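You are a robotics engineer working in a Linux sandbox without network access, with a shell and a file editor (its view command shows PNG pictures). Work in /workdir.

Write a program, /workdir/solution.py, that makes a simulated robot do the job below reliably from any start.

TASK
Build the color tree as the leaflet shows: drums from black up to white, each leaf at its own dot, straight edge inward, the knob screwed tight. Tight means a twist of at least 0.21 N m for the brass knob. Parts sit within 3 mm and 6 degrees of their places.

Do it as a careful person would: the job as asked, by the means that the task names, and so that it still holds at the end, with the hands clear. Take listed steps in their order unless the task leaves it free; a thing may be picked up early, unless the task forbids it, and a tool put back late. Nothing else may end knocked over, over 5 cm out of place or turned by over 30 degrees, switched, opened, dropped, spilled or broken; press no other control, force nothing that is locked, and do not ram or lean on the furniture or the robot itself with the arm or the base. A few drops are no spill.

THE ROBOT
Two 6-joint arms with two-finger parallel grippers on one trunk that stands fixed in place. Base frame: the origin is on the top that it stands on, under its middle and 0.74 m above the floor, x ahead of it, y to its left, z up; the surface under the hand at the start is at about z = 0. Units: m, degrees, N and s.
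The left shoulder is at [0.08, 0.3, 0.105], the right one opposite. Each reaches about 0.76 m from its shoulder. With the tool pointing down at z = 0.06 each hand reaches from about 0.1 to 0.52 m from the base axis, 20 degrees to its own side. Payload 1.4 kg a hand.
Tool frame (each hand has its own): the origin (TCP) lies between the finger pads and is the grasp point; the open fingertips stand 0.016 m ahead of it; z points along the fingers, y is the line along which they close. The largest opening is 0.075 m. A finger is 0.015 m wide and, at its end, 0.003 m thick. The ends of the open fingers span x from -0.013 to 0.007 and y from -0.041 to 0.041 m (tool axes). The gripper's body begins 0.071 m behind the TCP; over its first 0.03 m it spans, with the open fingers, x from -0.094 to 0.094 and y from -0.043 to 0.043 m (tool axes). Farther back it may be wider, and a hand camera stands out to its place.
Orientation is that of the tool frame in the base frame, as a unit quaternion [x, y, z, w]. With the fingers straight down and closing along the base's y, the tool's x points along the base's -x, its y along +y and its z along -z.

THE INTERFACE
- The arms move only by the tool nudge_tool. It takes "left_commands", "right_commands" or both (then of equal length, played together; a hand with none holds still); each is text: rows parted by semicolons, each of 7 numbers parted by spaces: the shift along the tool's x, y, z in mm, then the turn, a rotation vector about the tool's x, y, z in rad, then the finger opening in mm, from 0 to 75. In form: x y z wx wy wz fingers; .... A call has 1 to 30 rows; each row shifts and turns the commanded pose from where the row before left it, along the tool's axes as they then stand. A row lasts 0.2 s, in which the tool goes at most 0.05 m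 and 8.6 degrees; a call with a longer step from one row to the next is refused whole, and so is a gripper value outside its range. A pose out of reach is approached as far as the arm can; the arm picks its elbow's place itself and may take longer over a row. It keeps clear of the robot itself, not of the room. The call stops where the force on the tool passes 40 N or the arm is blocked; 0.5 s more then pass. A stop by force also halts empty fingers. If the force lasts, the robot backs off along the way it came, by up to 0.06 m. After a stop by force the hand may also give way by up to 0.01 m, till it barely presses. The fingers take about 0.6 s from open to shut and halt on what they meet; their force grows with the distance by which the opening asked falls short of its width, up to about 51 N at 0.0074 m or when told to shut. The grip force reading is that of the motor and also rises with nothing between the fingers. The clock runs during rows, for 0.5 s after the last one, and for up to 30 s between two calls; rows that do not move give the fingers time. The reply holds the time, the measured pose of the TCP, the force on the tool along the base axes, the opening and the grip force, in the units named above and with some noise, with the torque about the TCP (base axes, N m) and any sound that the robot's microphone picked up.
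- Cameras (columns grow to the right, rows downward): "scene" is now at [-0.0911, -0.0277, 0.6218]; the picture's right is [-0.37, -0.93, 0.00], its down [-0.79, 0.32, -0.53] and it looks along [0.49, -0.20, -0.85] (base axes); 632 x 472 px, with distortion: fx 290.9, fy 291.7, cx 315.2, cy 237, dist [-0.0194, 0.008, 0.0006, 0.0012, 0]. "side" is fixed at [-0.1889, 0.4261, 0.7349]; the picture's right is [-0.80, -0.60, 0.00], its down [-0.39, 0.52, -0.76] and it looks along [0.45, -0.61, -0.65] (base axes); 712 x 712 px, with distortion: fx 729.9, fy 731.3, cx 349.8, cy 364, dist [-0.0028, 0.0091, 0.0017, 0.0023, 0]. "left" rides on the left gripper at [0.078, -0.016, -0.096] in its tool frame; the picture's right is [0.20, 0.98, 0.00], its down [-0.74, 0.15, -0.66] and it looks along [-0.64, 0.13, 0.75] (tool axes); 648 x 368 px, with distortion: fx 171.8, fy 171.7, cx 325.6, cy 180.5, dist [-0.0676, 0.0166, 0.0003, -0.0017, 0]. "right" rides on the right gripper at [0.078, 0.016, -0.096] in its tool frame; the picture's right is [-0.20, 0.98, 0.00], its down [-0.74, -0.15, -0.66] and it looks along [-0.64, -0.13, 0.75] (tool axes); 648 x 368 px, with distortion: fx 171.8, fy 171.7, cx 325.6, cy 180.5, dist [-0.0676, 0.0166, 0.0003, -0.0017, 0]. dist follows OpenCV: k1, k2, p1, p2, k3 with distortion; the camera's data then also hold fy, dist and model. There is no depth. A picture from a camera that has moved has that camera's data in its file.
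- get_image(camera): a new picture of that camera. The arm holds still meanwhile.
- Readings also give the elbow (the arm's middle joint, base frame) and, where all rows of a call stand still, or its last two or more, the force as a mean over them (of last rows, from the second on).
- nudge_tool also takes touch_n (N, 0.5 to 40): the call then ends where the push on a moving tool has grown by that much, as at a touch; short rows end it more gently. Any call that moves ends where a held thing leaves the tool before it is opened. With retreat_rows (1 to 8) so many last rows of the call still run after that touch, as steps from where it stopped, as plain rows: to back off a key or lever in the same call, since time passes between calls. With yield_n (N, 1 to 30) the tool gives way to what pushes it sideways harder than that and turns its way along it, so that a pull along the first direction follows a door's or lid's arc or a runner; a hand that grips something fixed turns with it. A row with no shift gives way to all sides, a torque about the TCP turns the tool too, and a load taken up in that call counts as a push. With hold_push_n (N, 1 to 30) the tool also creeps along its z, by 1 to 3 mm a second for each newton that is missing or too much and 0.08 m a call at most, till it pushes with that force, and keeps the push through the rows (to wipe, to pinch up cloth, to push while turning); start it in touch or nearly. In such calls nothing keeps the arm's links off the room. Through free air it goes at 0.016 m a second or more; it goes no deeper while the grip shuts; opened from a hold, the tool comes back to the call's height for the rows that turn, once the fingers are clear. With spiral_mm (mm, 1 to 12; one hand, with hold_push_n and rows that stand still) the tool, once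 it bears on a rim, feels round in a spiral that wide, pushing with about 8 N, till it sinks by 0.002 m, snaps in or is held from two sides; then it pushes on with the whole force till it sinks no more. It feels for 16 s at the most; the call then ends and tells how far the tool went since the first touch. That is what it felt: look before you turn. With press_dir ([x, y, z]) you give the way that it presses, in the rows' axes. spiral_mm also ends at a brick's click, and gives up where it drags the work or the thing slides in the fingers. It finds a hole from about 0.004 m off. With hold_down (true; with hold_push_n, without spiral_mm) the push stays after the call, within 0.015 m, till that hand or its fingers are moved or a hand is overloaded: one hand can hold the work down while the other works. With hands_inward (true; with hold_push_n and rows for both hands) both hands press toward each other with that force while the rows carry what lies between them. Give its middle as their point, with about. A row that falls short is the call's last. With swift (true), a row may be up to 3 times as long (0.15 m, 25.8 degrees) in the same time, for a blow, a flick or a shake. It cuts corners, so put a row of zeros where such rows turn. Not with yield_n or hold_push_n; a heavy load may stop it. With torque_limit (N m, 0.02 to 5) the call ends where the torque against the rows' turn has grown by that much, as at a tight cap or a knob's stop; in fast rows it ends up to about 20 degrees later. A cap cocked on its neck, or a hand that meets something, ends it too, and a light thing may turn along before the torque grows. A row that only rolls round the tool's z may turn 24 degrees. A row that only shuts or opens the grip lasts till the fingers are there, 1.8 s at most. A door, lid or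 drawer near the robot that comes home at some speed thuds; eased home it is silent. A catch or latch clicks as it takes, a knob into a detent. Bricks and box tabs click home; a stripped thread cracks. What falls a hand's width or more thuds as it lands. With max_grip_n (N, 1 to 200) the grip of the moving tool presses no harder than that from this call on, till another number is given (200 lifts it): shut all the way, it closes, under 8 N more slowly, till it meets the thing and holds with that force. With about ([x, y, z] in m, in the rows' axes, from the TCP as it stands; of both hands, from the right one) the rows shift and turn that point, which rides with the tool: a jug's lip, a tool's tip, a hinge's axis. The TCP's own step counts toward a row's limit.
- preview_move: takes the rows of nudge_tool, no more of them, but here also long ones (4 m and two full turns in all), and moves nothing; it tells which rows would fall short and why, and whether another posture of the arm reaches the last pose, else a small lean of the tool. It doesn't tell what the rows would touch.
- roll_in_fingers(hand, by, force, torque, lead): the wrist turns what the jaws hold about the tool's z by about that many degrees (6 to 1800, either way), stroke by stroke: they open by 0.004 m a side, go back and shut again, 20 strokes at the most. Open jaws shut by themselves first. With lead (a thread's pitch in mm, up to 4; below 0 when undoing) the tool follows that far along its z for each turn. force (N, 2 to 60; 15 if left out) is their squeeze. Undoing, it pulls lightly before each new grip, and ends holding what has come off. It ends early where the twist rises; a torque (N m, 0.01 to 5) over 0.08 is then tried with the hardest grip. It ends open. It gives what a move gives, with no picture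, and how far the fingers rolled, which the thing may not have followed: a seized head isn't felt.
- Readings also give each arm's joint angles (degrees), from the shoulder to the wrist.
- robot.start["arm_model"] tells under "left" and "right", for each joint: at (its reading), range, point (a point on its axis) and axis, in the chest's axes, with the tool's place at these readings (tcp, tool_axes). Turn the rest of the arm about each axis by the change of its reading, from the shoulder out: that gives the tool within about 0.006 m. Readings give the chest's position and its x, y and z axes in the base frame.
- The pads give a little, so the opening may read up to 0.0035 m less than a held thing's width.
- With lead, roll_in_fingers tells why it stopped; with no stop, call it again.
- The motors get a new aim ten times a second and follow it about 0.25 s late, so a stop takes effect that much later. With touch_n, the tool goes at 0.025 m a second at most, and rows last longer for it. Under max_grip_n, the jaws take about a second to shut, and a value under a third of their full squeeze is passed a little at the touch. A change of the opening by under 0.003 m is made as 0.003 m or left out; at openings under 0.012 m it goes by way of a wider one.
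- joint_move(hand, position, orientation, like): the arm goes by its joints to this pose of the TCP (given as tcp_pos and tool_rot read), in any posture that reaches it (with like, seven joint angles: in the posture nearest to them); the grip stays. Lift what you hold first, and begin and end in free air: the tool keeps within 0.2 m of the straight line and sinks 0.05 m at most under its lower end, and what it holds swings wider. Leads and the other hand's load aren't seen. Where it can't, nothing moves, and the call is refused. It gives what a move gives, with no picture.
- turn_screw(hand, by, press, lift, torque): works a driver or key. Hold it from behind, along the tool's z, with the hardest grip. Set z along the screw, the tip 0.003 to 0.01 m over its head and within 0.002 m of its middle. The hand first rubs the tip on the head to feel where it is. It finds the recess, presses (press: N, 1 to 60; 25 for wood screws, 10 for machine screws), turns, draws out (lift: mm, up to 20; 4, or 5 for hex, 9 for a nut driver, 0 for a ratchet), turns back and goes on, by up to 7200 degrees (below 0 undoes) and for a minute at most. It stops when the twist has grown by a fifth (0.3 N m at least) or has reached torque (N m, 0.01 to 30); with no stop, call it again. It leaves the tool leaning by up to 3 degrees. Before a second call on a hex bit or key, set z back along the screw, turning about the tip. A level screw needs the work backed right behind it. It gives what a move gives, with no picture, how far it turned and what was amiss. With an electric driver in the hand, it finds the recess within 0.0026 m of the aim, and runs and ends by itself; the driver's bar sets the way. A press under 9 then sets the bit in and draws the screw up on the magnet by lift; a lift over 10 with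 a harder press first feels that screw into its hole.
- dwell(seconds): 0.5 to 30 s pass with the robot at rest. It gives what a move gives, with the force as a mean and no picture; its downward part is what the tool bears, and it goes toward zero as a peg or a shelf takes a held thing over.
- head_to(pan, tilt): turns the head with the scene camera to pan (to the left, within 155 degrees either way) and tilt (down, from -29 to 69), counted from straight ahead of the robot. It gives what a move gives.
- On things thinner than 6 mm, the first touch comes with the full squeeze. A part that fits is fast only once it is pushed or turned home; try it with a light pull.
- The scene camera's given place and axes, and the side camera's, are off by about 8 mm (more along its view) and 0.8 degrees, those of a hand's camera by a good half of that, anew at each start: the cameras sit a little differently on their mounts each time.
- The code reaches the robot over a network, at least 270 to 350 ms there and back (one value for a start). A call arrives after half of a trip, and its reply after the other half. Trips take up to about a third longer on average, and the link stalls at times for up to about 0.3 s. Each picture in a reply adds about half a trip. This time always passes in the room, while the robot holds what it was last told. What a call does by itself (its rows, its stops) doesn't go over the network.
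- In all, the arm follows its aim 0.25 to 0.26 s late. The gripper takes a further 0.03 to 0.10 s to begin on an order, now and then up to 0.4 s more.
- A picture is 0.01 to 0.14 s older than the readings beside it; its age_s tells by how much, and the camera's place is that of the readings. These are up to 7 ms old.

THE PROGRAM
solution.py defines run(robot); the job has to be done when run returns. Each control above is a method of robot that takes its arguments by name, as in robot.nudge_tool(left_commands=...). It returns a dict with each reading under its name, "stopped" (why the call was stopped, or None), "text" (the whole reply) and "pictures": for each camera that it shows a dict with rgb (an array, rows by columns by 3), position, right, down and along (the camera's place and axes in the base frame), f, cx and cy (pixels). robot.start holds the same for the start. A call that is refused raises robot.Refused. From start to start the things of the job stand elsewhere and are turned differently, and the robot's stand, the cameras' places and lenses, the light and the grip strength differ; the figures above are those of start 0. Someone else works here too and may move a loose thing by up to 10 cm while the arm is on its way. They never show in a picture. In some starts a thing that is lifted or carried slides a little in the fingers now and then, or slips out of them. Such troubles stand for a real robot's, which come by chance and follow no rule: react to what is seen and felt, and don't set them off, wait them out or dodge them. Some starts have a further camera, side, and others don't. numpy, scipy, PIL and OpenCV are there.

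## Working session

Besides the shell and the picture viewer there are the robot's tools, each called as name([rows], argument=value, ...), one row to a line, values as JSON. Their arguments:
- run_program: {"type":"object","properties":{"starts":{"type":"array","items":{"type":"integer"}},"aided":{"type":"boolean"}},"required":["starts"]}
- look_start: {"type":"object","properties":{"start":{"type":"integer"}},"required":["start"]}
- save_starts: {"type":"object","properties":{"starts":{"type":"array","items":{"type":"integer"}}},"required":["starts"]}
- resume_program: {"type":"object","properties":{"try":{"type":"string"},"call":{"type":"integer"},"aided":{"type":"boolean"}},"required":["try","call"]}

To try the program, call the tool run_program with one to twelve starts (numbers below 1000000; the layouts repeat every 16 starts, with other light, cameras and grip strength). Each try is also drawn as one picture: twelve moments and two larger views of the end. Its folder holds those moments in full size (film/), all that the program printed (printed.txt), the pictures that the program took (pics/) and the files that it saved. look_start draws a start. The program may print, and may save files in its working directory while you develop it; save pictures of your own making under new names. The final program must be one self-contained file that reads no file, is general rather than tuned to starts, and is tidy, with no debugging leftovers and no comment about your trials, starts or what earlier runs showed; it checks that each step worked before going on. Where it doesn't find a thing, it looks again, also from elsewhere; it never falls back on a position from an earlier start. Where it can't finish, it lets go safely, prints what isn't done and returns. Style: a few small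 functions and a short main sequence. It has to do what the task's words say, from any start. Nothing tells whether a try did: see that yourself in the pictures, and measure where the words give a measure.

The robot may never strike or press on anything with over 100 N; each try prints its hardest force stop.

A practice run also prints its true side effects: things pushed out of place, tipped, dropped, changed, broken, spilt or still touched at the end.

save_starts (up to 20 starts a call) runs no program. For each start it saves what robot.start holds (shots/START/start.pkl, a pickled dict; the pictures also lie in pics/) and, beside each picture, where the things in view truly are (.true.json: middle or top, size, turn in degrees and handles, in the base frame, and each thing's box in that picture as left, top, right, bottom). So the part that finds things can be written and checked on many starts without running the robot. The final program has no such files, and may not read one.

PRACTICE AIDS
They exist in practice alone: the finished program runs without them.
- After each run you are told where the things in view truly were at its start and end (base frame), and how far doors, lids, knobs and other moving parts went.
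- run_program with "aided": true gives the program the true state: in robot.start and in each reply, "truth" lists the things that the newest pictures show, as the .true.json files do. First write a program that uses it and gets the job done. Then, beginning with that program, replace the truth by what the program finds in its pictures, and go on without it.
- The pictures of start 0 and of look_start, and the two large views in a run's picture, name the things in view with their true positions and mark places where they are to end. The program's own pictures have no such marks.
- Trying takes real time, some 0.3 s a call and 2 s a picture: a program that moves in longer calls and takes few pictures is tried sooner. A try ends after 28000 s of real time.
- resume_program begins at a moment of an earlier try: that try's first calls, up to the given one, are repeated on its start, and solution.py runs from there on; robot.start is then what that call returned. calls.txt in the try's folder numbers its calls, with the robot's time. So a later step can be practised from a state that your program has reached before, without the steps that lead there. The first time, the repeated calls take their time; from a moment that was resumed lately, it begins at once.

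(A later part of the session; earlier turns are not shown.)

```bash
cd /workdir && cat src/i_rounds.py
```

```text
# ---------------------------------------------------------------- the drums, the disc and the knob

PINCH, SLANTS = np.array([0, 0, .013]), np.arange(-110, 111, 10)
THREAD_PITCH, TIGHT, KNOB_OPENING = .00125, .42, .045


def pinch(name, spot, heading, lean):
    """Tool poses that pinch a round part standing at the spot, the fingertips clear of what it stands on."""
    lowest = .002 + .003 * np.cos(np.radians(lean)) + .007 * np.abs(np.sin(np.radians(lean)))
    return raised(tool(spot, heading, lean), np.maximum(lowest, KIT[name].height / 2 - .002)) @ pose(-PINCH)


def jaws_for(name):
    return min(2 * KIT[name].radius + .02, .075)


def pinch_ease(arm, name, spot, leans):
    """How easily an arm pinches a part on the table or the rod, by lean and by the heading's slant."""
    lean, slant = grid(leans, SLANTS)
    poses, without = pinch(name, spot, arm.facing(spot) + slant, lean), [name]
    ends = poses, backed(poses, .06)
    if spot[2] > FOOT_TOP:
        ends, without = (raised(poses, .025), raised(poses, -.025)), ["foot", *STACK]
    ease = np.min([arm.ease(end, jaws_for(name), without, NO_BALLS) for end in ends], 0)
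    return np.where(ease > 0, ease * (1 - np.abs(slant) / 400), ease).reshape(len(leans), -1)


def ranked(world, spot, leans, scores_for):
    """The pinches with a score above 0 as (score, arm, heading, lean), the best first."""
    plans = [(score, arm, arm.facing(spot) + slant, lean) for arm in world.arms.values()
             for score, lean, slant in zip(scores_for(arm).ravel(), *grid(leans, SLANTS)) if score > 0]
    return sorted(plans, key=lambda plan: -plan[0])


def carrying_pinches(world, name, spot):
    """The pinches with which a part at the spot can go straight onto the rod."""
    leans, liking = np.arange(5, 46, 5), {"black": 40, "dark grey": 40}.get(name, 20)

    def scores_for(arm):
        at_rod = pinch_ease(arm, name, apply(world.where("foot"), Z * ROD_TOP), leans).max(1, keepdims=True)
        ease = np.minimum(pinch_ease(arm, name, spot, leans), at_rod)
        return (ease > .15) * (ease + 1 - np.abs(leans[:, None] - liking) / 60)

    return ranked(world, spot, leans, scores_for)


def awkward_pinches(world, name, spot):
    """Any pinches for a part at the spot, also those so near the robot that it may not allow them."""
    leans = np.arange(-55, 46, 5)
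    scores = {arm: pinch_ease(arm, name, spot, leans) for arm in world.arms.values()}
    with world.daring():
        for arm in scores:
            scores[arm] = (pinch_ease(arm, name, spot, leans) > 0) * (scores[arm] + 2 - np.abs(leans[:, None]) / 200)
    return ranked(world, spot, leans, scores.get)


def first_allowed(name, spot, pinches):
    for score, arm, heading, lean in pinches:
        arm.opening = jaws_for(name)
        if arm.may_approach(pinch(name, spot, heading, lean)):
            note("carry", name, score, arm.side, lean, heading)  #DBG
            return arm, heading, lean
        note("barred", name, score, arm.side, lean, heading)  #DBG


def doubt_drum(world, view, name):
    """How much better than its own the outline of the next lighter drum fits, which differs in height."""
    where = world.where(name)
    doubt = 2 * (world.belief.doubt(world.between(view.camera + " eye", name)) + spread(1.5, .4))
    own, other = (view.fit(KIT[drum].outline(apply(inv(where), place(view.pose))), where, doubt).match
                  for drum in DRUMS[DRUMS.index(name):][:2])
    note("twin", name, own, other)  #DBG
    return other - own


def take_round(name, arm, heading, lean):
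    world, doubt = arm.world, 0
    grip = lambda: pinch(name, place(world.where(name)), heading, lean)
    arm.travel(backed(grip(), .06))
    for way in (.025, 0):
        view = world.look(arm.side)
        if name in DRUMS[:-1]:
            doubt += doubt_drum(world, view, name)
        world.belief.loosen(name, spread([2, 2, 0], 0))
        world.expect(view, name, .2)
        arm.go(backed(grip(), way))
    if name in DRUMS[:-1]:
        lighter = DRUMS[DRUMS.index(name) + 1]
        if doubt > .06 + .5 * abs(world.shade[lighter] - world.shade[name]):
            world.swap(name, lighter)
            raise Trouble("two drums were mixed up")
    world.expect(world.look(arm.side), name, .12)
    arm.reach(grip())
    facing_hand = flat(0, 0, heading - yaw(world.where(name)))
    world.belief.redefine(name, lambda get: get(name) @ facing_hand)
    arm.take_hold(name, 2 * KIT[name].radius)
    world.sight(world.look(arm.side), name)
    arm.go(raised(backed(arm.tool(), .035), .02), settle=False)


def set_down(arm, suits=lambda spot: True):
    """Stands the part in the hand on the nearest free spot of the table that suits."""
    world, name = arm.world, arm.load
    spots = place(flat(*grid(np.arange(.14, .39, .03), np.arange(min(world.across), max(world.across), .03))))
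    spots = spots[distance(spots, world.solids([name])) > .05]
    opening = arm.width + .02
    for spot in spots[np.argsort(length(spots - place(arm.tool())))]:
        poses = holding(arm, spot + .001 * Z, arm.facing(spot) + SLANTS[np.argsort(np.abs(SLANTS))])
        ease = np.minimum(arm.ease(poses, opening, [name], NO_BALLS), arm.ease(backed(poses, .04), opening))
        if ease.max() > .3 and suits(spot) and arm.may_approach(poses[ease.argmax()], .04):
            arm.travel(backed(poses[ease.argmax()], .04))
            arm.go(poses[ease.argmax()])
            world.add(name, flat(*spot[:2], yaw(world.where(name))), spread([3, 3, .2], [.1, .1, 0]))
            arm.grip(opening)
            return arm.go(backed(arm.tool(), .06), settle=False)
    raise Trouble("no room to set down the " + title(name))


def fetch_round(world, name):
    """Takes a part so that it can go on the rod; from an awkward place it is first moved to an easier one."""
    for _ in range(3):
        spot = place(world.where(name))
        plan = first_allowed(name, spot, carrying_pinches(world, name, spot)[:12])
        if plan:
            return take_round(name, *plan)
        plan = first_allowed(name, spot, awkward_pinches(world, name, spot)[:200])
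        say("aside", name, plan and (plan[0].side, round(plan[1]), plan[2]))  #DBG
        if not plan:
            break
        take_round(name, *plan)
        set_down(plan[0], lambda spot: any(other[0] > 1 for other in carrying_pinches(world, name, spot)))
        confirm(world, name)
    raise Trouble("no arm reaches the " + title(name))


def holding(arm, spot, heading):
    """The tool poses that hold the part in the hand upright with its underside at a spot."""
    back = inv(arm.world.belief.values[arm.load])
    return pose(spot, turn(Z, heading - bearing(np.cross(back[:3, 1], Z)))) @ back


def on_axis(arm, height, heading):
    return holding(arm, apply(arm.world.where("foot"), Z * height), heading)


def easy_headings(arm, poses_for, least=.3):
    """The longest unbroken run of headings at which the arm works at the rod's tip with ease."""
    headings = arm.facing(place(arm.world.where("foot"))) + np.arange(-90, 91, 5)
    ease = np.min([arm.ease(raised(poses_for(headings), up), .045, ["foot", *STACK], NO_BALLS) for up in (0, .025)], 0)
    runs = [run[1:] for run in np.split(np.r_[0, headings], 1 + np.flatnonzero(ease < np.clip(ease.max() / 2, least, .3)))]
    return max(runs, key=len)


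def onto_rod(arm, heading):
    """Feels for the rod's tip with the hole of the part in the hand, in widening rings; tells whether it went on."""
    world, name = arm.world, arm.load
    rings = [ring(np.zeros(3), radius, count)[:, :3] for radius, count in ((0, 1), (.0027, 5), (.005, 9))]
    arm.travel(on_axis(arm, ROD_TOP + .025, heading))
    for shift in pose(np.vstack(rings)):
        arm.allow_slide(2)
        for height in (.006, .004):
            view = world.look(arm.side)
            world.expect(view, "foot")
            world.sight(view, name)
            arm.go(shift @ on_axis(arm, ROD_TOP + height, heading))
        arm.press(shift @ on_axis(arm, ROD_TOP - .007, heading), -Z, PINCH, .003)
        note("onto", name, mm(world.between("foot", name)()))  #DBG
        spot = place(world.between("foot", name)())
        if spot[2] < ROD_TOP - .003 and length(spot[:2]) < .007:
            return True
        say("missed rod", name, mm(world.between("foot", name)())[:3])  #DBG
        arm.go(on_axis(arm, ROD_TOP + .012, heading))
    return False


def holder_of(world, name):
    return world.arms.get(world.parent[name])


def thread(arm):
    """Threads the part in the hand onto the rod and lets it go as low as the hand can."""
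    world, name = arm.world, arm.load
    headings = easy_headings(arm, lambda headings: on_axis(arm, ROD_TOP, headings), -.1)
    if not len(headings) or not onto_rod(arm, headings.mean()):
        set_down(arm)
        raise Trouble("the %s does not go onto the rod" % title(name))
    lowest = ROD_TOP - .065 / np.cos(np.radians(180 - tilt(arm.tool()))) - KIT[name].height / 2
    with contextlib.suppress(Trouble):
        arm.go(on_axis(arm, max(lowest, landing(name)) + .001, headings.mean()), settle=name == "knob", step=.008)
    note("low", name, (place(arm.tool()) * 1000).round())  #DBG
    world.add(name, pose(Z * landing(name)), spread([.5, .5, 1], .5), "foot")
    arm.grip(2 * KIT[name].radius + .012)
    arm.go(raised(arm.tool(), ROD_TOP + .04 - place(arm.tool())[2]), settle=False)


def tipping_pinches(world, spot):
    """The pinches for the knob at a spot from which the hand can swing through a quarter turn."""
    ease = lambda arm: pinch_ease(arm, "knob", spot + .005 * Z, np.arange(-45, 46, 15)).min(0)
    return ranked(world, spot, [45], ease)


def turn_over(arm):
    """Tips the knob in the hand onto its rim and, with a new grip, onto its other face."""
    world, knob = arm.world, KIT["knob"]
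    set_down(arm, lambda spot: any(plan[0] > .2 for plan in tipping_pinches(world, spot)))
    spot = place(world.where("knob"))
    _, arm, heading, _ = tipping_pinches(world, spot)[0]
    say("turn over", arm.side, spot * 1000, heading)  #DBG
    arm.other.rest()
    arm.opening = jaws_for("knob")
    take_round("knob", arm, heading, 45)
    over_spot = lambda height, lean: tool(spot + height * Z, heading, lean) @ pose(-PINCH)
    for height, lean in ((knob.radius, -45), (knob.height / 2 + .002, -40)):
        if not arm.load:
            arm.go(over_spot(knob.radius, 45))
            arm.take_hold("knob", 2 * knob.radius)
        for goal in over_spot(.03, 45), over_spot(.03, lean), over_spot(height, lean):
            arm.go(goal)
        world.add("knob", flat(*spot[:2], heading), spread([4, 4, .2], 0))
        arm.grip(2 * knob.radius + .01)
        world.look(arm.side)  #DBG
    arm.go(backed(arm.tool(), .06), settle=False)


def stack(world, name):
    """Brings a drum, the disc or the knob onto the rod; a knob that has fallen may lie with its bore up."""
    if not world.parent[name]:
        fetch_round(world, name)
    arm = holder_of(world, name)
    if arm and name == "knob" and hole_mark(world.look(arm.side), world.where(name)[None], KIT[name]) > .4:
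        turn_over(arm)
        raise Trouble("the knob was upside down")
    if arm:
        thread(arm)
    confirm(world, name)


def plan_stroke(world, grip, angle):
    """The free arm, lean and first heading for the longest part of a turn about the rod, and that part."""
    plans = []
    for arm, lean in itertools.product(world.arms.values(), range(20, 46, 5)):
        easy = easy_headings(arm, lambda headings: grip(headings, lean))
        if len(easy) > 2 and not arm.load:
            part = np.clip(angle, -np.ptp(easy), np.ptp(easy))
            far = length(place(world.where("foot")) - arm_base(arm.side))
            score = abs(part) + .1 * np.ptp(easy) - .2 * lean - 200 * far
            plans.append((score, arm, lean, easy.mean() - part / 2, part))
    if not plans:
        raise Trouble("no arm can work at the rod's tip")
    return max(plans, key=lambda plan: plan[0])[1:]


def twist(arm, grip, headings):
    """One stroke on the knob; once it may bear on the disc, the twist is read every few degrees."""
    world = arm.world
    arm.reach(grip(headings[0]))
    arm.grip(0)
    if abs(arm.width - 2 * KIT["knob"].radius + .0015) > .003:
        raise Trouble("the fingers missed the knob")
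    path = arm.straining(grip(headings), -1.5 * Z, PINCH)
    seated = landing("knob") - THREAD_PITCH * world.wound / 360 <= seat_height("knob")
    for part in np.array_split(path[1:], len(path) - 1 if seated else 1):
        done = arm.play(np.vstack([part, part[-1:]]))
        world.tight = arm.moment[2] > TIGHT
        note("step", arm.moment[2], arm.force, arm.width * 1000)  #DBG
        if world.tight or not done:
            break
    turned = wrap(headings[0] - bearing(np.cross(arm.tool()[:3, 1], Z)))
    world.wound += turned
    height = max(landing("knob") - THREAD_PITCH * world.wound / 360, seat_height("knob"))
    world.add("knob", pose(Z * height), spread([.5, .5, 1], .5), "foot")
    arm.go(grip(headings[0] - turned), settle=False)
    arm.grip(KNOB_OPENING)
    note("twist", turned, world.wound, world.tight)  #DBG
    return turned


def tighten(world):
    """Turns the knob, grip after grip, till it holds against a twist well above the one asked for."""
    knob_grip = lambda headings, lean: pinch("knob", place(world.where("knob")), headings, lean)
    arm, lean, heading, swing = plan_stroke(world, knob_grip, -90)
    grip = lambda headings: knob_grip(headings, lean)
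    say("tighten", arm.side, lean, heading, swing)  #DBG
    arm.other.rest()
    arm.opening = KNOB_OPENING
    arm.travel(raised(grip(heading), .03))
    for _ in range(2):
        world.expect(world.look(arm.side), "foot")
        arm.go(grip(heading))
    while not world.tight:
        if world.wound > 7.5 * 360:
            raise Defeat("the knob does not get tight")
        turned = twist(arm, grip, np.linspace(heading, heading + swing, 19))
        if turned < 1 and not world.tight:
            raise Trouble("the knob does not turn")
        arm.finish(arm.solve(grip(np.linspace(heading - turned, heading, 15))), True)
    say("tight", world.wound, arm.moment[2])  #DBG
    debug_probe(arm, grip, heading)  #DBG
    arm.go(raised(arm.tool(), .03), settle=False)
```

```bash
cd /workdir && cat src/a_geom.py src/b_arm.py src/d_kit.py
```

```text
"""Builds the colour tree: drums, leaves, top disc and brass knob."""
import contextlib
import itertools

import cv2
import numpy as np
from scipy.optimize import linear_sum_assignment
from scipy.spatial.transform import Rotation

# ---------------------------------------------------------------- geometry

X, Y, Z = np.eye(3)
SLABS = np.array([X, Y, Z, (X + Y) / 2 ** .5, (X - Y) / 2 ** .5])


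def pose(place=(0, 0, 0), turn=np.eye(3)):
    out = np.zeros(np.broadcast_shapes(np.shape(place)[:-1], turn.shape[:-2]) + (4, 4))
    out[..., :3, :3], out[..., :3, 3], out[..., 3, 3] = turn, place, 1
    return out


def turn(axis, degrees):
    angle = np.radians(degrees)[..., None, None]
    cross = np.array([[0, -axis[2], axis[1]], [axis[2], 0, -axis[0]], [-axis[1], axis[0], 0]])
    return np.eye(3) + np.sin(angle) * cross + (1 - np.cos(angle)) * (cross @ cross)


def flat(x, y, yaw=0.0, z=0.0):
    return pose(np.stack(np.broadcast_arrays(x, y, z), -1), turn(Z, yaw))


def motion(v):
    """The pose for a shift v[:3] and a rotation vector v[3:]."""
    return pose(v[..., :3], Rotation.from_rotvec(v[..., 3:]).as_matrix())


def vector(t):
    return np.concatenate([t[..., :3, 3], Rotation.from_matrix(t[..., :3, :3]).as_rotvec()], -1)


def inv(t):
    return np.linalg.inv(t)


def apply(t, points):
    shift = t[..., :3, 3] if np.ndim(points) == 1 else t[..., None, :3, 3]
    return np.asarray(points) @ np.swapaxes(t[..., :3, :3], -1, -2) + shift


def place(t):
    return t[..., :3, 3]


def bearing(v):
    return np.degrees(np.arctan2(v[..., 1], v[..., 0]))


def yaw(t):
    return bearing(t[..., :3, 0])


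def tilt(t):
    return np.degrees(np.arccos(np.clip(t[..., 2, 2], -1, 1)))


def wrap(degrees):
    return (degrees + 180) % 360 - 180


def length(v):
    return np.linalg.norm(v, axis=-1)


def unit(v):
    return v / (length(v)[..., None] + 1e-12)


def grid(*ranges):
    """All combinations of the ranges' values, one array for each range."""
    return [values.ravel() for values in np.meshgrid(*ranges, indexing="ij")]


def raised(t, height):
    return pose(np.multiply.outer(height, Z)) @ t


def backed(t, way):
    return t @ pose(-way * Z)


def spread(mm, degrees, about=np.zeros(3)):
    """A pose covariance from standard deviations along the three axes and about them, through a point."""
    root = np.eye(6)
    root[:3, 3:] = np.cross(about, np.eye(3)).T
    root *= np.r_[np.ones(3) * mm / 1000, np.radians(np.ones(3) * degrees)]
    return root @ root.T + 1e-14 * np.eye(6)


def block(low, high, frame=np.eye(4)):
    """A solid: the inverse of its middle's pose, and its half widths along the slab directions."""
    low, high = np.array(low, float), np.array(high, float)
    return inv(frame @ pose((low + high) / 2)), np.abs(SLABS) @ np.abs(high - low) / 2


def post(radius, low, high, frame=np.eye(4)):
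    return inv(frame @ pose(Z * (low + high) / 2)), np.where(SLABS[:, 2], (high - low) / 2, radius)


def distance(points, solids):
    """How far each point lies outside the nearest solid."""
    nearest = np.full(points.shape[:-1], 1.0)
    for back, half in solids:
        outside = np.abs(apply(back, points) @ SLABS.T) - half
        level, upright = outside[..., [0, 1, 3, 4]].max(-1), outside[..., 2]
        gap = np.where((level > 0) & (upright > 0), np.hypot(level, upright), np.maximum(level, upright))
        nearest = np.minimum(nearest, gap)
    return nearest


def shadowed(eye, points, solids, centres=np.zeros((0, 3)), radii=0):
    """Which points are hidden from the eye by one of the solids or balls."""
    rays = points - eye
    share = np.clip(rays @ (centres - eye).T / (rays ** 2).sum(1)[:, None], 0, 1)
    hidden = (length(eye + share[..., None] * rays[:, None] - centres) < radii).any(1)
    for back, half in solids:
        start = apply(back, points) @ SLABS.T
        ray = apply(back, eye) @ SLABS.T - start + 1e-12
        a, b = (-half - start) / ray, (half - start) / ray
        enter, leave = np.minimum(a, b).max(1), np.maximum(a, b).min(1)
        hidden |= (enter < 1) & (leave > np.maximum(enter, .01))
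    return hidden


# ---------------------------------------------------------------- the arms' kinematics and bodies

SIDE = {"left": 1, "right": -1}
OTHER = {"left": "right", "right": "left"}
LIMITS = np.array([[-148, 173], [-88, 118], [20, 175], [-88, 88], [8, 172], [-118, 118]], float)
UPPER_ARM, FOREARM, WRIST, TCP = .264, np.array([.245, .06]), .0739, np.array([.044, 0, .1664])
LINK_BALLS = {0: [(0, 0, -60, 56), (5, 0, 0, 56)],
              1: [(0, 0, 55, 38), (0, 0, 110, 38), (0, 0, 160, 48), (0, 0, 210, 56)],
              2: [(0, 0, 0, 60), (-45, 0, 40, 56)] + [(-60, 0, z, 38) for z in (100, 150, 200)],
              3: [(0, 0, 0, 46), (0, 0, 40, 46)],
              4: [(0, 0, 0, 46), (0, 0, 40, 40)]}
HAND_BALLS = [(x, y, -88, 29) for x in (-18, -66) for y in (-22, 22)] + [(25, 0, -112, 20), (55, 0, -110, 18)]
FINGER_BALLS = [(3, 2, 12, 4), (-5, 2, 12, 4), (1, 3, 1, 6), (-13, 2, 1, 6), (-2, 6, -16, 10), (-22, 4, -16, 10),
                (-9, 11, -42, 18), (-42, 8, -46, 17)]
NO_BALLS = np.zeros((0, 4))
HEAD_POLE = [post(.055, 0, .11), post(.03, 0, .7, pose(.08 * Z, turn(Y, -14)))]
STANDS = HEAD_POLE + [solid for y in (.3, -.3) for solid in (block((.005, y - .115, 0), (.125, y + .115, .058)),
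                                                             post(.06, 0, .145, pose((.06, y, 0))))]


def arm_base(side):
    return np.array([.06, .3 * SIDE[side], .105])


def tool(spot, heading, lean):
    """A tool pose with level jaws whose fingers lean from straight down toward the heading."""
    return pose(spot, turn(Z, heading) @ turn(Y, 180 - lean))


def links(side, q):
    """The frames of the six joints, each after its turn, and of the tool."""
    s, q = SIDE[side], np.moveaxis(q, -1, 0)
    steps = [pose(arm_base(side), turn(Z, -s * q[0])), pose(.02 * X, turn(Y, q[1])),
             pose(UPPER_ARM * Z, turn(Y, q[2])), pose((-FOREARM[1], 0, FOREARM[0]), turn(Y, q[3])),
             pose(WRIST * Z, turn(X, s * (90 - q[4]))), pose(turn=turn(Z, -s * q[5])), pose(TCP)]
    frames = [steps[0]]
    for step in steps[1:]:
        frames.append(frames[-1] @ step)
    return frames


def joints(side, t):
    """The joint angles for tool poses; out of reach, the elbow's angle falls below its range."""
    s, x, z = SIDE[side], t[..., :3, 0], t[..., :3, 2]
    wrist = apply(t, -TCP) - arm_base(side)
    out = unit(wrist * [1, 1, 0])
    pitch = np.arctan2((z * out).sum(-1), z[..., 2]) % (2 * np.pi)
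    ahead = (wrist * out).sum(-1) - .02 - WRIST * np.sin(pitch)
    above = wrist[..., 2] - WRIST * np.cos(pitch)
    fore = length(FOREARM)
    cosine = (ahead ** 2 + above ** 2 - UPPER_ARM ** 2 - fore ** 2) / (2 * UPPER_ARM * fore)
    bend = np.arccos(np.clip(cosine, -1, 1))
    shoulder = np.arctan2(ahead, above) - np.arctan2(fore * np.sin(bend), UPPER_ARM + fore * np.cos(bend))
    elbow = bend + np.arctan2(FOREARM[1], FOREARM[0]) - np.maximum(cosine - 1, 0)
    hinge = out * np.cos(pitch)[..., None] - Z * np.sin(pitch)[..., None]
    roll = np.arctan2((x * np.cross(z, hinge)).sum(-1), (x * hinge).sum(-1))
    swing = np.arcsin(np.clip((z * np.cross(Z, out)).sum(-1), -1, 1))
    return np.degrees(np.stack([-s * np.radians(bearing(out)), shoulder, elbow, pitch - shoulder - elbow,
                                np.pi / 2 + s * swing, -s * roll], -1))


def slack(q):
    """Degrees left to the nearest joint limit; the axis of the first joint counts as a limit for the wrist."""
    pitches = np.radians(np.cumsum(q[..., 1:4], -1))
    ahead = np.sin(pitches) @ [UPPER_ARM, FOREARM[0], WRIST] - FOREARM[1] * np.cos(pitches[..., 1])
    return np.minimum(np.minimum(q - LIMITS[:, 0], LIMITS[:, 1] - q).min(-1), 500 * ahead + 1)


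def torques(side, frames, spot, force):
    """The torque (N m) of a force at a spot on each joint, in the sense of its angle."""
    axes = (-SIDE[side] * Z, Y, Y, Y, -SIDE[side] * X, -SIDE[side] * Z)
    return np.stack([(np.cross(spot - place(frame), force) * (frame[..., :3, :3] @ axis)).sum(-1)
                     for frame, axis in zip(frames, axes)], -1)


def weight_torques(side, q):
    frames = links(side, q)
    spots = [place(frame) for frame in frames]
    masses = [(1, .8, (spots[1] + spots[2]) / 2), (2, 1, (spots[2] + spots[3]) / 2), (3, .4, spots[4]),
              (5, .9, apply(frames[5], .05 * Z))]
    return sum(torques(side, frames, spot, -9.8 * mass * Z) * (np.arange(6) <= link) for link, mass, spot in masses)


def body(side, q, opening, load=NO_BALLS):
    """The arm as balls (x, y, z, radius); load holds further balls in the tool frame."""
    fingers = [(x, sign * (y + opening / 2), z, r) for x, y, z, r in FINGER_BALLS for sign in (1, -1)]
    hand = np.array(HAND_BALLS + [(78, -16 * SIDE[side], -96, 19)] + fingers) / 1000
    groups = {link: np.array(balls) / 1000 for link, balls in LINK_BALLS.items()} | {6: np.vstack([hand, load])}
    frames = links(side, q)
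    centres = np.concatenate([apply(frames[link], balls[:, :3]) for link, balls in groups.items()], -2)
    return centres, np.concatenate([balls[:, 3] for balls in groups.values()])


# ---------------------------------------------------------------- the shapes of the fingers and the kit

FINGER_BACK = np.array([[6.7, 3.3, 12.5], [6.7, 5, 3.5], [6.7, 7.2, -8.5], [6.7, 13.7, -25.5], [6, 25.2, -50.5]]) / 1000
FINGER_PAD = np.array([[-9.8, .4, 12.5], [-17.8, .4, 3.5], [-25.8, .4, -8.5], [-37.8, .4, -25.5]]) / 1000
FINGER_TIP = np.array([[6.7, .5, 16.5], [6.7, 2.5, 16.5]]) / 1000
FINGER_ROOT = np.array([[6, 27, -70], [6, 0, -70], [-60, 0, -60]]) / 1000
PALM = np.array([[x, y, z] for x in (.012, -.09) for y in (-.06, .06) for z in (-.056, -.085)])

FOOT_RADIUS, FOOT_TOP, ROD_TOP, ROD_RADIUS = .098, .026, .173, .004
DOT_CIRCLE, DOT_RADIUS = .0806, .0076
CHIP_WIDTH, CHIP_HEIGHT, TAB_HEIGHT, LEAF_HEIGHT, LEAF_HALF = .021, .0234, .015, .132, .002
TAB_INNER, TAB_OUTER, TAB_WIDTH = .0015, .0405, .039
LEAF_SEAT = np.array([.024, 0, .012])
WOOD = (200, 165, 115)
HUES = {"yellow": (232, 205, 85), "green": (65, 145, 75), "teal": (60, 155, 150), "blue": (50, 85, 165),
        "purple": (110, 60, 130), "pink": (215, 135, 160), "red": (190, 55, 50), "orange": (220, 135, 65)}
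DARKER, LIGHTER = (-1, 0, 0), (1, 0, 0)


def finger(points, opening, sign):
    return (points + Y * opening / 2) * [1, sign, 1]


def finger_outline(opening):
    parts = []
    for sign in (1, -1):
        for points, outward, count in ((FINGER_BACK, sign * Y, 4), (FINGER_PAD, -sign * Y, 4), (FINGER_TIP, X + Z, 2)):
            points = finger(points, opening, sign)
            parts += [line(a, b, outward, count, step=DARKER, weight=.3) for a, b in zip(points, points[1:])]
    return np.vstack(parts)


def seat(hue):
    """Where a leaf stands in the foot's frame: the dots follow each other in the order of HUES."""
    return flat(0, 0, 45 * list(HUES).index(hue)) @ pose(LEAF_SEAT)


class Foot:
    balls = np.zeros((0, 4))

    def outline(self, eye):
        parts = []
        for index, hue in enumerate(HUES.values()):
            out, side, _ = turn(Z, 45 * index).T
            parts.append(ring(out * DOT_CIRCLE + Z * FOOT_TOP, DOT_RADIUS, 14, step=tone(hue) - tone(WOOD)))
            for sign in (1, -1):
                at = Z * FOOT_TOP + sign * side * .003
                parts.append(line(at + out * .028, at + out * .061, sign * side, 4, step=DARKER, weight=.05))
        return np.vstack(parts)

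    def solids(self, frame):
        return [post(FOOT_RADIUS, 0, FOOT_TOP, frame), post(ROD_RADIUS, 0, ROD_TOP, frame)]


class Round:
    """A drum, the disc or the knob; its frame lies in the middle of its underside."""

    def __init__(self, radius, height, bevel, hole, colour):
        self.radius, self.height, self.bevel, self.hole, self.colour = radius, height, bevel, hole, colour
        self.balls = np.array([[0, 0, height / 2, radius]])

    def outline(self, eye):
        step = chroma(self.colour)
        rim = ring(np.zeros(3), self.radius - self.bevel, 32, step=step, weight=.3)
        out = rim[:, 6:9].copy()
        ray = eye - rim[:, :3] - Z * self.height / 2
        normal = unit(np.sign(ray[:, 2:]) * (out * ray[:, 2:] - Z * (ray * out).sum(1)[:, None]))
        rim[:, :3] += self.bevel * normal + Z * np.where(normal[:, 2:] > 0, self.height - self.bevel, self.bevel)
        rim[:, 6:9] = normal
        parts = [rim]
        if eye[2] > self.height:
            crease = ring(Z * (self.height - .3 * self.bevel), self.radius - .3 * self.bevel, 24, weight=.1)
            parts.append(crease[(crease[:, 6:9] @ eye) > self.radius + .3 * length(eye[:2])])
            if self.hole:
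                parts.append(ring(Z * self.height, self.hole, 10, step=DARKER, weight=.3))
        grazing = np.degrees(np.arccos(min(self.radius / length(eye[:2]), 1)))
        for sign in (1, -1):
            out = turn(Z, bearing(eye) + sign * grazing) @ X
            parts.append(line(out * self.radius + Z * self.bevel, out * self.radius + Z * (self.height - self.bevel),
                              out, round(self.height / .004), step=step, weight=.3))
        return np.vstack(parts)

    def solids(self, frame):
        return [post(self.radius, 0, self.height, frame)]


class Leaf:
    """Its frame lies at the foot of the straight edge: x points to the stepped edge, z up."""

    def __init__(self, hue, rows):
        self.colour, self.widths = HUES[hue], CHIP_WIDTH * np.array(rows)
        self.levels = TAB_HEIGHT + CHIP_HEIGHT * np.arange(len(rows) + 1)
        corners = [(TAB_INNER, 0), (TAB_OUTER, 0), (TAB_OUTER, TAB_HEIGHT)]
        for width, low, high in zip(self.widths, self.levels, self.levels[1:]):
            corners += [(width, low), (width, high)]
        corners += [(0, LEAF_HEIGHT), (0, TAB_HEIGHT), (TAB_INNER, TAB_HEIGHT)]
        self.corners = np.insert(list(dict.fromkeys(corners)), 1, 0, 1)
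        self.balls = np.array([(x, 0, z, .007) for width, z in zip([.042, *self.widths], self.levels - .008)
                               for x in np.arange(.006, width, .015)])

    def outline(self, eye):
        near = LEAF_HALF * Y * np.sign(eye[1])
        neck = np.array([[TAB_INNER, 0, TAB_HEIGHT], [TAB_OUTER, 0, TAB_HEIGHT]])
        onto_chips = dict(outward=-Z, step=tone(self.colour) - tone((230, 230, 230)), weight=.3)
        parts = [line(*neck + near, count=4, **onto_chips)]
        for end, out in zip(neck, (-X, X)):
            if (eye - end) @ out > 0:
                parts.append(line(end - near, end + near, count=2, **onto_chips))
        for before, a, b in zip(np.roll(self.corners, 1, 0), self.corners, np.roll(self.corners, -1, 0)):
            out, last = np.cross(Y, unit(b - a)), np.cross(Y, unit(a - before))
            count, facing = round(length(b - a) / .006), (eye - a) @ out > 0
            style = dict(step=chroma(self.colour) if max(a[2], b[2]) > TAB_HEIGHT else (0, 0, 0), weight=.3)
            face = -near if facing else near
            parts.append(line(a + face, b + face, out + unit(face), count, **style))
            if facing != ((eye - a) @ last > 0) and out @ (a - before) > 0:
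                parts.append(line(a - near, a + near, out + last, 2, **style))
        return np.vstack(parts)

    def solids(self, frame):
        return [block((0, -LEAF_HALF, 0), (self.widths.max(), LEAF_HALF, LEAF_HEIGHT), frame)]


class Holder:
    """Its frame lies under its middle, turned as its leaves are."""
    half, height = np.array([.04, .095]), .024
    seats = [pose((-.021, y, .010)) for y in (.069, .023, -.023, -.069)]

    def outline(self, eye):
        parts = []
        for out in (X, Y, -X, -Y):
            side = np.cross(Z, out)
            middle, reach = out * (np.abs(out[:2]) @ self.half), side * (np.abs(side[:2]) @ self.half)
            for at in [middle + Z * self.height] + [middle] * int((eye - middle) @ out > 0):
                parts.append(line(at - reach, at + reach, out, round(length(reach) / .006), weight=.1))
        return np.vstack(parts)

    def solids(self, frame):
        return [block((*-self.half, 0), (*self.half, self.height), frame)]


class Leaflet:
    """Its frame lies in the middle of its lower edge."""
    half, height, slope = .21, .297, turn(Y, 28)

    def outline(self, eye):
        up, ends = self.slope @ Z * self.height, (-self.half * Y, self.half * Y)
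        sides = [line(end, end + up / 2, end, 8, step=LIGHTER, weight=.02) for end in ends]
        return np.vstack(sides + [line(*ends, -X - Z, 24, step=LIGHTER, weight=.02)])

    def solids(self, frame):
        return [block((-.005, -self.half, 0), (.06, self.half, self.height), frame @ pose(turn=self.slope))]


HOLDERS = ["first holder", "second holder"]
LEAF_PLACES = [(holder, place_in_holder) for holder in HOLDERS for place_in_holder in Holder.seats]
DRUMS = ["black", "dark grey", "light grey", "white"]
STACK = DRUMS + ["disc", "knob"]
LEAF_STEPS = [["blue", "teal", "green"], ["purple", "yellow"], ["pink", "red", "orange"]]
KIT = {"foot": Foot(), "leaflet": Leaflet(), HOLDERS[0]: Holder(), HOLDERS[1]: Holder(),
       "disc": Round(.028, .014, .001, .005, WOOD), "knob": Round(.016, .018, .003, 0, (170, 125, 40)),
       "black": Round(.019, .031, .001, .005, (35, 35, 35)), "dark grey": Round(.019, .028, .001, .005, (90, 90, 90)),
       "light grey": Round(.019, .032, .001, .005, (170, 170, 170)),
       "white": Round(.019, .029, .001, .005, (235, 235, 235))}
KIT |= {hue: Leaf(hue, rows) for hue, rows in {
    "yellow": (2, 2, 3, 4, 4), "green": (2, 3, 4, 3, 2), "teal": (2, 3, 3, 3, 2), "blue": (3, 4, 3, 2, 2),
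    "purple": (4, 4, 3, 3, 2), "pink": (2, 2, 3, 4, 3), "red": (3, 4, 4, 3, 2), "orange": (2, 3, 4, 4, 2)}.items()}


def seat_height(name):
    return FOOT_TOP + sum(KIT[below].height for below in STACK[:STACK.index(name)])


def landing(name):
    """The height at which a part comes to rest on the rod; the knob is caught by its thread."""
    return ROD_TOP - .006 if name == "knob" else seat_height(name)


def title(name):
    return name + (" drum" if name in DRUMS else " leaf" if name in HUES else "")
```

```bash
cd /workdir && cat src/f_world.py src/g_motion.py
```

```text
class Trouble(Exception):
    """A step that did not work."""


class Defeat(Exception):
    """A step that is not worth trying again."""


class World:
    """The robot, the things found so far, and what each of them is fixed to."""

    def __init__(self, robot):
        self.robot, self.belief, self.parent, self.shade = robot, Belief(), {}, {}
        self.fences, self.across, self.chance = [], [-.28, .28], np.random.default_rng(0)
        self.home, self.weight, self.camera = None, 10, "scene"
        self.wariness, self.retakes, self.wound, self.tight = 0, dict.fromkeys(HUES, 0), 0, False
        self.arms = {side: Arm(self, side) for side in SIDE}
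        self.add("head", View(robot.start["pictures"]["scene"]).given, spread(0, 0))
        self.add("scene eye", np.eye(4), spread([5, 5, 9], .6), "head")

    def add(self, name, local, cov, parent=None):
        self.belief.put(name, local, cov)
        self.parent[name] = parent

    def known(self, name):
        return name in (None, *SIDE) or name in self.parent and self.known(self.parent[name])

    def forget(self, name):
        """Gives up a thing's place; the arms keep off the spot where it stood till it is found again."""
        if not self.parent[name]:
            self.fences += [solid for part in [name, *self.on(name)] for solid in KIT[part].solids(self.where(part))]
        del self.parent[name]

    def lose(self, name):
        """A round part that leaves the fingers on the rod slides down it; anything else has to be looked for."""
        if name in STACK and self.known("foot") and length(place(self.between("foot", name)())[:2]) < .006:
            self.add(name, pose(Z * landing(name)), spread([.5, .5, 3 if name == "knob" else 1], .5), "foot")
        else:
            self.forget(name)

    @contextlib.contextmanager
    def daring(self):
        """For a while, plans may come nearer to the robot than is sure to be allowed."""
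        self.wariness -= .045
        yield
        self.wariness += .045

    def swap(self, a, b):
        for table in (self.belief.values, self.belief.rows, self.parent):
            table[a], table[b] = table[b], table[a]

    def where(self, name, get=None):
        get = get or self.belief.values.get
        if name in self.arms:
            return self.arms[name].tool(get)
        return self.where(self.parent[name], get) @ get(name) if self.parent[name] else get(name)

    def between(self, frame, name):
        """The function that gives a thing's pose in another's frame."""
        return lambda get=None: (inv(self.where(frame, get)) if frame else np.eye(4)) @ self.where(name, get)

    def fasten(self, name, parent):
        self.belief.redefine(name, self.between(parent, name))
        self.parent[name] = parent

    def solids(self, without=()):
        standing = [name for name in KIT if self.known(name) and name not in without]
        return HEAD_POLE + [solid for name in standing for solid in KIT[name].solids(self.where(name))]

    def on(self, parent):
        return [name for name in KIT if self.parent.get(name) == parent]

    def fence_in(self):
        """Keeps the arms high wherever they go beyond the stretch of the table that holds the kit."""
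        self.across += [place(self.where(name))[1] for name in KIT if self.known(name)]
        left, right = max(self.across) + .17, min(self.across) - .17
        self.fences = [block((-1, left, 0), (1, 2, .22)), block((-1, -2, 0), (1, right, .22))]

    def look(self, camera):
        reply = self.robot.get_image(camera=camera)
        view = View(reply["pictures"][camera])
        view.camera = camera
        if camera == "scene":
            self.belief.values["head"] = view.given
        else:
            self.arms[camera].arrive(view.given @ inv(self.arms[camera].mount))
            self.arms[camera].mask(view)
        view.pose = self.where(camera + " eye")
        table = pose(self.open_spots(view, .03))
        view.white = np.median(view.tones(table, [np.zeros(3)]) if len(table) else view.tone, (0, 1))
        self.camera = camera
        debug_look(self, view, reply)  #DBG
        return view

    def hidden(self, view, points, without=()):
        bodies = [arm.body() for side, arm in self.arms.items() if side != view.camera]
        centres, radii = (np.concatenate(part) for part in zip(*bodies))
        solids, parts = self.solids(without), np.array_split(points, len(points) // 4000 + 1)
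        return np.concatenate([shadowed(place(view.pose), part, solids, centres, radii) for part in parts])

    def open_spots(self, view, step, height=0.0):
        """The free spots of the table within reach over which the view shows a point at that height."""
        spots = place(flat(*grid(np.arange(-.12, .6, step), np.arange(-.8, .8, step))))
        spots = spots[np.min([length(spots - arm_base(side)) for side in SIDE], 0) < .62]
        spots = spots[view.colours(spots + height * Z)[1]]
        spots = spots[distance(spots, self.solids()) > .012]
        return spots[~self.hidden(view, spots + height * Z)]

    def outline(self, view, name, where):
        outline = KIT[name].outline(apply(inv(where), place(view.pose)))
        return outline[~self.hidden(view, apply(where, outline[:, :3] + .0005 * Z), [name])]

    def measure(self, view, name, outline, noise, least):
        """Fits an outline where the thing is expected and, if it matches well enough, learns from it."""
        seen = self.between(view.camera + " eye", name)
        view.pose = self.where(view.camera + " eye")
        fit = view.fit(outline, self.where(name), 2 * (self.belief.doubt(seen) + noise))
        fit.good = fit.match > least and fit.count >= 15
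        debug_fit(self, view, name, fit, seen())  #DBG
        if fit.good:
            self.belief.observe(seen, fit, noise)
            view.pose = self.where(view.camera + " eye")
        return fit

    def sight(self, view, name, least=.15):
        noise = spread(.3, .1) if name == "foot" else spread(.6, .4)
        return self.measure(view, name, self.outline(view, name, self.where(name)), noise, least)

    def expect(self, view, name, least=.15):
        """Sights a thing that has to be there, with the parts on it, and forgets its place if it is not."""
        rounds = [part for part in STACK if self.parent.get(part) == name]
        leaves = [part for part in HUES if self.parent.get(part) == name]
        fits = [self.sight(view, part, least) for part in [name] + rounds[-1:] + leaves]
        note("expect", name, sum(fit.match * fit.count for fit in fits) / max(1, sum(fit.count for fit in fits)))  #DBG
        if sum((fit.match - least) * fit.count for fit in fits) <= 0:
            self.forget(name)
            raise Trouble("the %s is not where it was" % title(name))


# ---------------------------------------------------------------- moving an arm

DRIFT = spread(.7, .17)
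FRICTION = np.array([.35, .7, -.7, .7, .45, .35])
SETTLE = np.array([2.2, -2, 1.7, -1.4, 1.15, -.9, .65, -.4, 0])[:, None] * FRICTION
STIFFNESS = np.radians([80, 80, 80, 10, 10, 10])
REST = np.array([-20, -40, 85, 70, 90, 0.])


def read_pose(reply, side):
    return pose(reply[side + "_tcp_pos"], Rotation.from_quat(reply[side + "_tool_rot"]).as_matrix())


def blend(a, b, shares):
    """Poses on the straight way from a to b."""
    turned = Rotation.from_rotvec(np.outer(shares, vector(inv(a) @ b)[3:])).as_matrix()
    return pose(place(a) + np.outer(shares, place(b) - place(a)), a[:3, :3] @ turned)


def paces(a, b, step):
    """Shares of the way between two poses, so that no row goes or turns too far."""
    v = vector(inv(a) @ b)
    count = int(max(length(v[:3]) / step, length(v[3:]) / min(.11, step * 6))) + 1
    return np.arange(1, count + 1) / count


class Arm:
    """Angles are those of the motors; poses are true ones, as far as the belief knows the arm's errors."""

    def __init__(self, world, side):
        self.world, self.side, start = world, side, world.robot.start
        self.aim = self.read = read_pose(start, side)
        self.angles = joints(side, self.read)
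        self.mount = inv(self.read) @ View(start["pictures"][side]).given
        self.opening = self.width = start[side + "_gripper_width"]
        self.force, self.moment, self.calibrated_at = np.zeros(3), np.zeros(3), []
        world.belief.put(side + " errors", np.r_[np.zeros(7), .1, .05, .4, .5, 0],
                         np.diag(np.r_[[2] * 6, 0, .1, .1, .2, .3, 0]) ** 2)
        world.belief.put(side, np.eye(4), DRIFT)
        world.add(side + " eye", self.mount, spread(4, .45), side)

    @property
    def load(self):
        return next((name for name in KIT if self.world.parent.get(name) == self.side), None)

    @property
    def other(self):
        return self.world.arms[OTHER[self.side]]

    def bent(self, angles, get=None):
        errors = (get or self.world.belief.values.get)(self.side + " errors")
        return angles + errors[..., :6] + errors[..., 6:] * weight_torques(self.side, angles)

    def tool(self, get=None):
        get = get or self.world.belief.values.get
        return links(self.side, self.bent(self.angles, get))[-1] @ get(self.side)

    def solve(self, poses):
        angles = joints(self.side, poses @ inv(self.world.belief.values[self.side]))
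        return 2 * angles - self.bent(angles)

    def body(self, angles=None, opening=None, load=NO_BALLS):
        angles = self.angles if angles is None else angles
        return body(self.side, self.bent(angles), 1000 * (self.width if opening is None else opening), load)

    def mask(self, view):
        back = inv(self.world.belief.values[self.side + " eye"])
        view.cover(apply(back, PALM), 2)
        for sign in (1, -1):
            for part in ([FINGER_TIP, FINGER_BACK[:3], FINGER_PAD[:3]], [FINGER_BACK[2:], FINGER_PAD[2:], FINGER_ROOT]):
                view.cover(apply(back, finger(np.vstack(part), self.width, sign)), 2)

    def arrive(self, read):
        """Takes in a new reading; what was learnt about the last place fades with the way gone."""
        moved = vector(inv(self.read) @ read)
        keep = np.exp(-length(moved[:3]) / .1 - length(moved[3:]) / .5)
        belief = self.world.belief
        belief.values[self.side] = motion(keep * vector(belief.values[self.side]))
        belief.loosen(self.side, (1 - keep ** 2) * DRIFT, keep)
        self.read, self.angles = read, joints(self.side, read)

    def hear(self, reply):
        """Takes in a reply; where the robot has shied from itself, the next plans keep farther off."""
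        for side, arm in self.world.arms.items():
            arm.arrive(read_pose(reply, side))
            arm.width = reply[side + "_gripper_width"]
            arm.force, arm.moment = (np.array(reply[side + kind]) for kind in ("_contact_force", "_moment"))
        debug_reply(self, reply)  #DBG
        barred = "out of reach" in reply["text"]
        if reply["stopped"] or barred:
            self.aim = self.read
        for arm in self.world.arms.values():
            if arm.load and arm.width < .0015:
                lost = arm.load
                self.world.lose(lost)
                raise Trouble("the %s slipped out of the fingers" % title(lost))
        if barred:
            self.world.wariness += np.clip(self.gap_to_robot(*self.body()), 0, .02)
            raise Trouble("the %s arm cannot get there" % self.side)

    def commands(self, poses):
        steps = vector(inv(np.concatenate([[self.aim], poses[:-1]])) @ poses) * [1000, 1000, 1000, 1, 1, 1]
        rows = [" ".join(f"{v:.6f}" for v in (*step, min(1000 * self.opening, 75))) for step in steps]
        return {self.side + "_commands": ";".join(rows)}

    def play(self, path, **options):
        """Runs through motor angles, one set a row; tells whether it got to the end."""
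        poses = links(self.side, np.clip(path, *LIMITS.T))[-1]
        for part in np.split(poses, range(30, len(poses), 30)):
            reply = self.world.robot.nudge_tool(**self.commands(part), **options)
            self.aim = part[-1]
            self.hear(reply)
            if reply["stopped"]:
                return False
        return True

    def line(self, goal, step=.015):
        target = links(self.side, self.solve(goal))[-1]
        return joints(self.side, blend(self.aim, target, paces(self.aim, target, step)))

    def finish(self, path, settle, trust=.008):
        """A fading wiggle at the end frees the joints from their friction, so the aim's own error shows."""
        done = self.play(np.vstack([path, path[-1] + SETTLE]) if settle else path)
        if settle and trust and (length(self.force) > 9 or length(self.moment) > 1):
            self.aim = self.read
            raise Trouble("the %s arm touches something" % self.side)
        if done and settle and length(place(self.aim) - place(self.read)) < trust:
            self.aim = blend(self.aim, self.read, [.7])[0]
        return done

    def go(self, goal, settle=True, step=.015):
        """Goes straight to a pose and tells how far from it the tool came to rest."""
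        self.finish(self.line(goal, step), settle)
        return length(place(self.tool()) - place(goal))

    def reach(self, goal):
        """Makes sure that the tool has got to a pose that it has just gone to."""
        if length(place(self.tool()) - place(goal)) > .0025 and self.go(goal) > .005:
            raise Trouble("the %s hand is held up" % self.side)

    def straining(self, poses, force, spot=np.zeros(3)):
        """The motor angles at which the soft joints put a force on a spot of the tool that is at the poses."""
        angles = self.solve(poses)
        return angles + torques(self.side, links(self.side, angles), apply(poses, spot), force) / STIFFNESS

    def press(self, goal, force, spot=np.zeros(3), step=.004):
        target = links(self.side, self.straining(goal, force, spot))[-1]
        self.finish(joints(self.side, blend(self.aim, target, paces(self.aim, target, step))), True, trust=0)

    def grip(self, opening, force=200):
        self.opening = opening
        self.play([joints(self.side, self.aim)] * 4, max_grip_n=force)

    def take_hold(self, name, width, middle=np.zeros(3)):
        """Shuts the fingers on a thing, which then lies square to the jaws with a middle point between them."""
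        world = self.world
        self.grip(0)
        note("hold", name, self.width)  #DBG
        if self.width < .0015 or abs(self.width - width + .001) > .003:
            if not world.parent[name]:
                world.forget(name)
            elif self.other.load == name:
                self.other.allow_slide(5)
            raise Trouble("the fingers missed the " + title(name))
        world.fasten(name, self.side)
        held = world.belief.values[name]
        closing = held[1, :3].round()
        square = motion(np.r_[0, 0, 0, np.cross(held[:3, :3] @ closing, Y)]) @ held
        world.belief.values[name] = pose(-apply(square, middle) * Y) @ square
        world.belief.loosen(name, spread(.4, .3), keep=np.r_[1 - abs(closing), abs(closing)])
        self.allow_slide(.8)

    def holds_edges(self):
        return self.load in HUES and self.width > TAB_WIDTH / 2

    def allow_slide(self, much):
        """The thing in the hand may have slid and turned by so many mm and degrees, and more if it can droop."""
        held = self.world.belief.values[self.load]
        closing = abs(held[1, :3].round())
        degrees = much * (4 if self.holds_edges() else 1)
        self.world.belief.loosen(self.load, spread(much * (1 - closing), degrees * closing, place(inv(held))))

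    def gap_to_robot(self, centres, radii, other=None):
        """The least gap of the arm's balls to the stands, its own upper arm and the other arm."""
        stout = radii + .012 * (radii > .025)
        gaps = [(distance(centres, STANDS) - stout)[..., 8:].min(-1), ball_gap(centres, stout, *self.other.body(other)),
                ball_gap(centres[..., 13:, :], stout[13:], centres[..., 2:5, :], radii[2:5])]
        return np.min(gaps, 0) - self.world.wariness

    def clearance(self, angles, opening=None, load=None, without=(), other=None, over_table=999):
        """The least gap of the arm and its load to the things, the table and the robot."""
        if load is None:
            load = carried(self.load, self.world.belief.values[self.load]) if self.load else NO_BALLS
        centres, radii = self.body(angles, opening, load)
        gaps = distance(centres, self.world.solids([*without, self.load]) + self.world.fences)
        gaps = np.minimum(gaps, np.where(np.arange(len(radii)) < over_table, centres[..., 2], 1))
        return np.minimum((gaps - radii)[..., 2:].min(-1), self.gap_to_robot(centres, radii, other))

    def ease(self, poses, opening, without=(), load=None):
        """How comfortable poses are while the other arm rests: 1 is easy, and below 0 they won't do."""
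        angles = self.solve(poses)
        score = np.minimum(slack(angles) - 2, 10) / 10
        fine = score > 0
        gaps = self.clearance(angles[fine], opening, load, without, other=REST, over_table=22)
        score[fine] = np.minimum(score[fine], (gaps - .004) / .02)
        return score

    def facing(self, spot):
        return bearing(spot - arm_base(self.side))

    def sweep(self, corners, step=.035):
        """Motor angles along straight stretches in joint space, with a halt at each corner."""
        path = []
        for a, b in zip(corners, corners[1:]):
            poses = links(self.side, np.linspace(a, b, 9))[-1]
            count = int(8 * np.max(np.linalg.norm(vector(inv(poses[:-1]) @ poses[1:]).reshape(8, 2, 3), axis=2)
                                   / [step, .125])) + 1
            path += [*np.linspace(a, b, count + 1)[1:], b]

    def route(self, goal):
        """The shortest clear way among a number that fold the arm more or less at both ends, or None."""
        ends = np.array([joints(self.side, self.aim), goal])
        folded = np.c_[ends[:, :1], np.tile(REST[1:], (2, 1))]
        share, scatter = self.world.chance.uniform(size=(2, 400, 2, 1))
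        vias = ends + share * (folded - ends) + scatter * self.world.chance.normal(0, 12, (400, 2, 6))
        ways = [ends] + [np.vstack([ends[0], via, goal]) for via in vias[slack(vias).min(1) > 2]]
        ways.sort(key=lambda way: length(np.diff(way, axis=0) * [1, 1, 1, .5, .5, .3]).sum())
        opening = max(self.opening, self.width)
        spots, gaps = place(links(self.side, ends)[-1]), self.clearance(ends, opening)
        for margin, way in itertools.product((.025, .01), ways):
            path = self.sweep(way, .02)
            away = length(place(links(self.side, path)[-1])[:, None] - spots)
            needed = np.minimum((gaps - .003 + 8 * margin * away).min(1), margin)
            if slack(path).min() > min(slack(ends).min(), 5) - 1 and (self.clearance(path, opening) > needed).all():
                return way

    def travel(self, goal, settle=True):
        """Goes through free air to a pose or to motor angles."""
        goal = self.solve(goal) if goal.ndim == 2 else goal
        corners = self.route(goal)
        if corners is None or slack(goal) < -2:
            raise Trouble("no clear way for the %s arm" % self.side)
        if not self.finish(self.sweep(corners), settle, trust=.03):
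            raise Trouble("the %s arm was stopped" % self.side)

    def may_approach(self, goal, way=.06):
        """Asks the robot whether it would let the hand come to a pose along its fingers."""
        self.other.rest()
        corners = self.route(self.solve(backed(goal, way)))
        if corners is None:
            return False
        path = [np.linspace(a, b, 9)[1:] for a, b in zip(corners, corners[1:])] + [self.solve(goal) + SETTLE[:2]]
        poses = links(self.side, np.clip(np.vstack(path), *LIMITS.T))[-1]
        return "fall short" not in self.world.robot.preview_move(**self.commands(poses))["text"]

    def rest(self, swing=0):
        angles = REST + [swing, 0, 0, 0, 0, 0]
        if np.abs(self.angles - angles).max() > 4:
            self.travel(angles, settle=False)


def carried(name, local):
    balls = KIT[name].balls
    return np.c_[apply(local, balls[:, :3]), balls[:, 3]]


def ball_gap(centres, radii, others, other_radii):
    apart = length(centres[..., :, None, :] - others[..., None, :, :])
    return (apart - radii[:, None] - other_radii).min((-1, -2))
```

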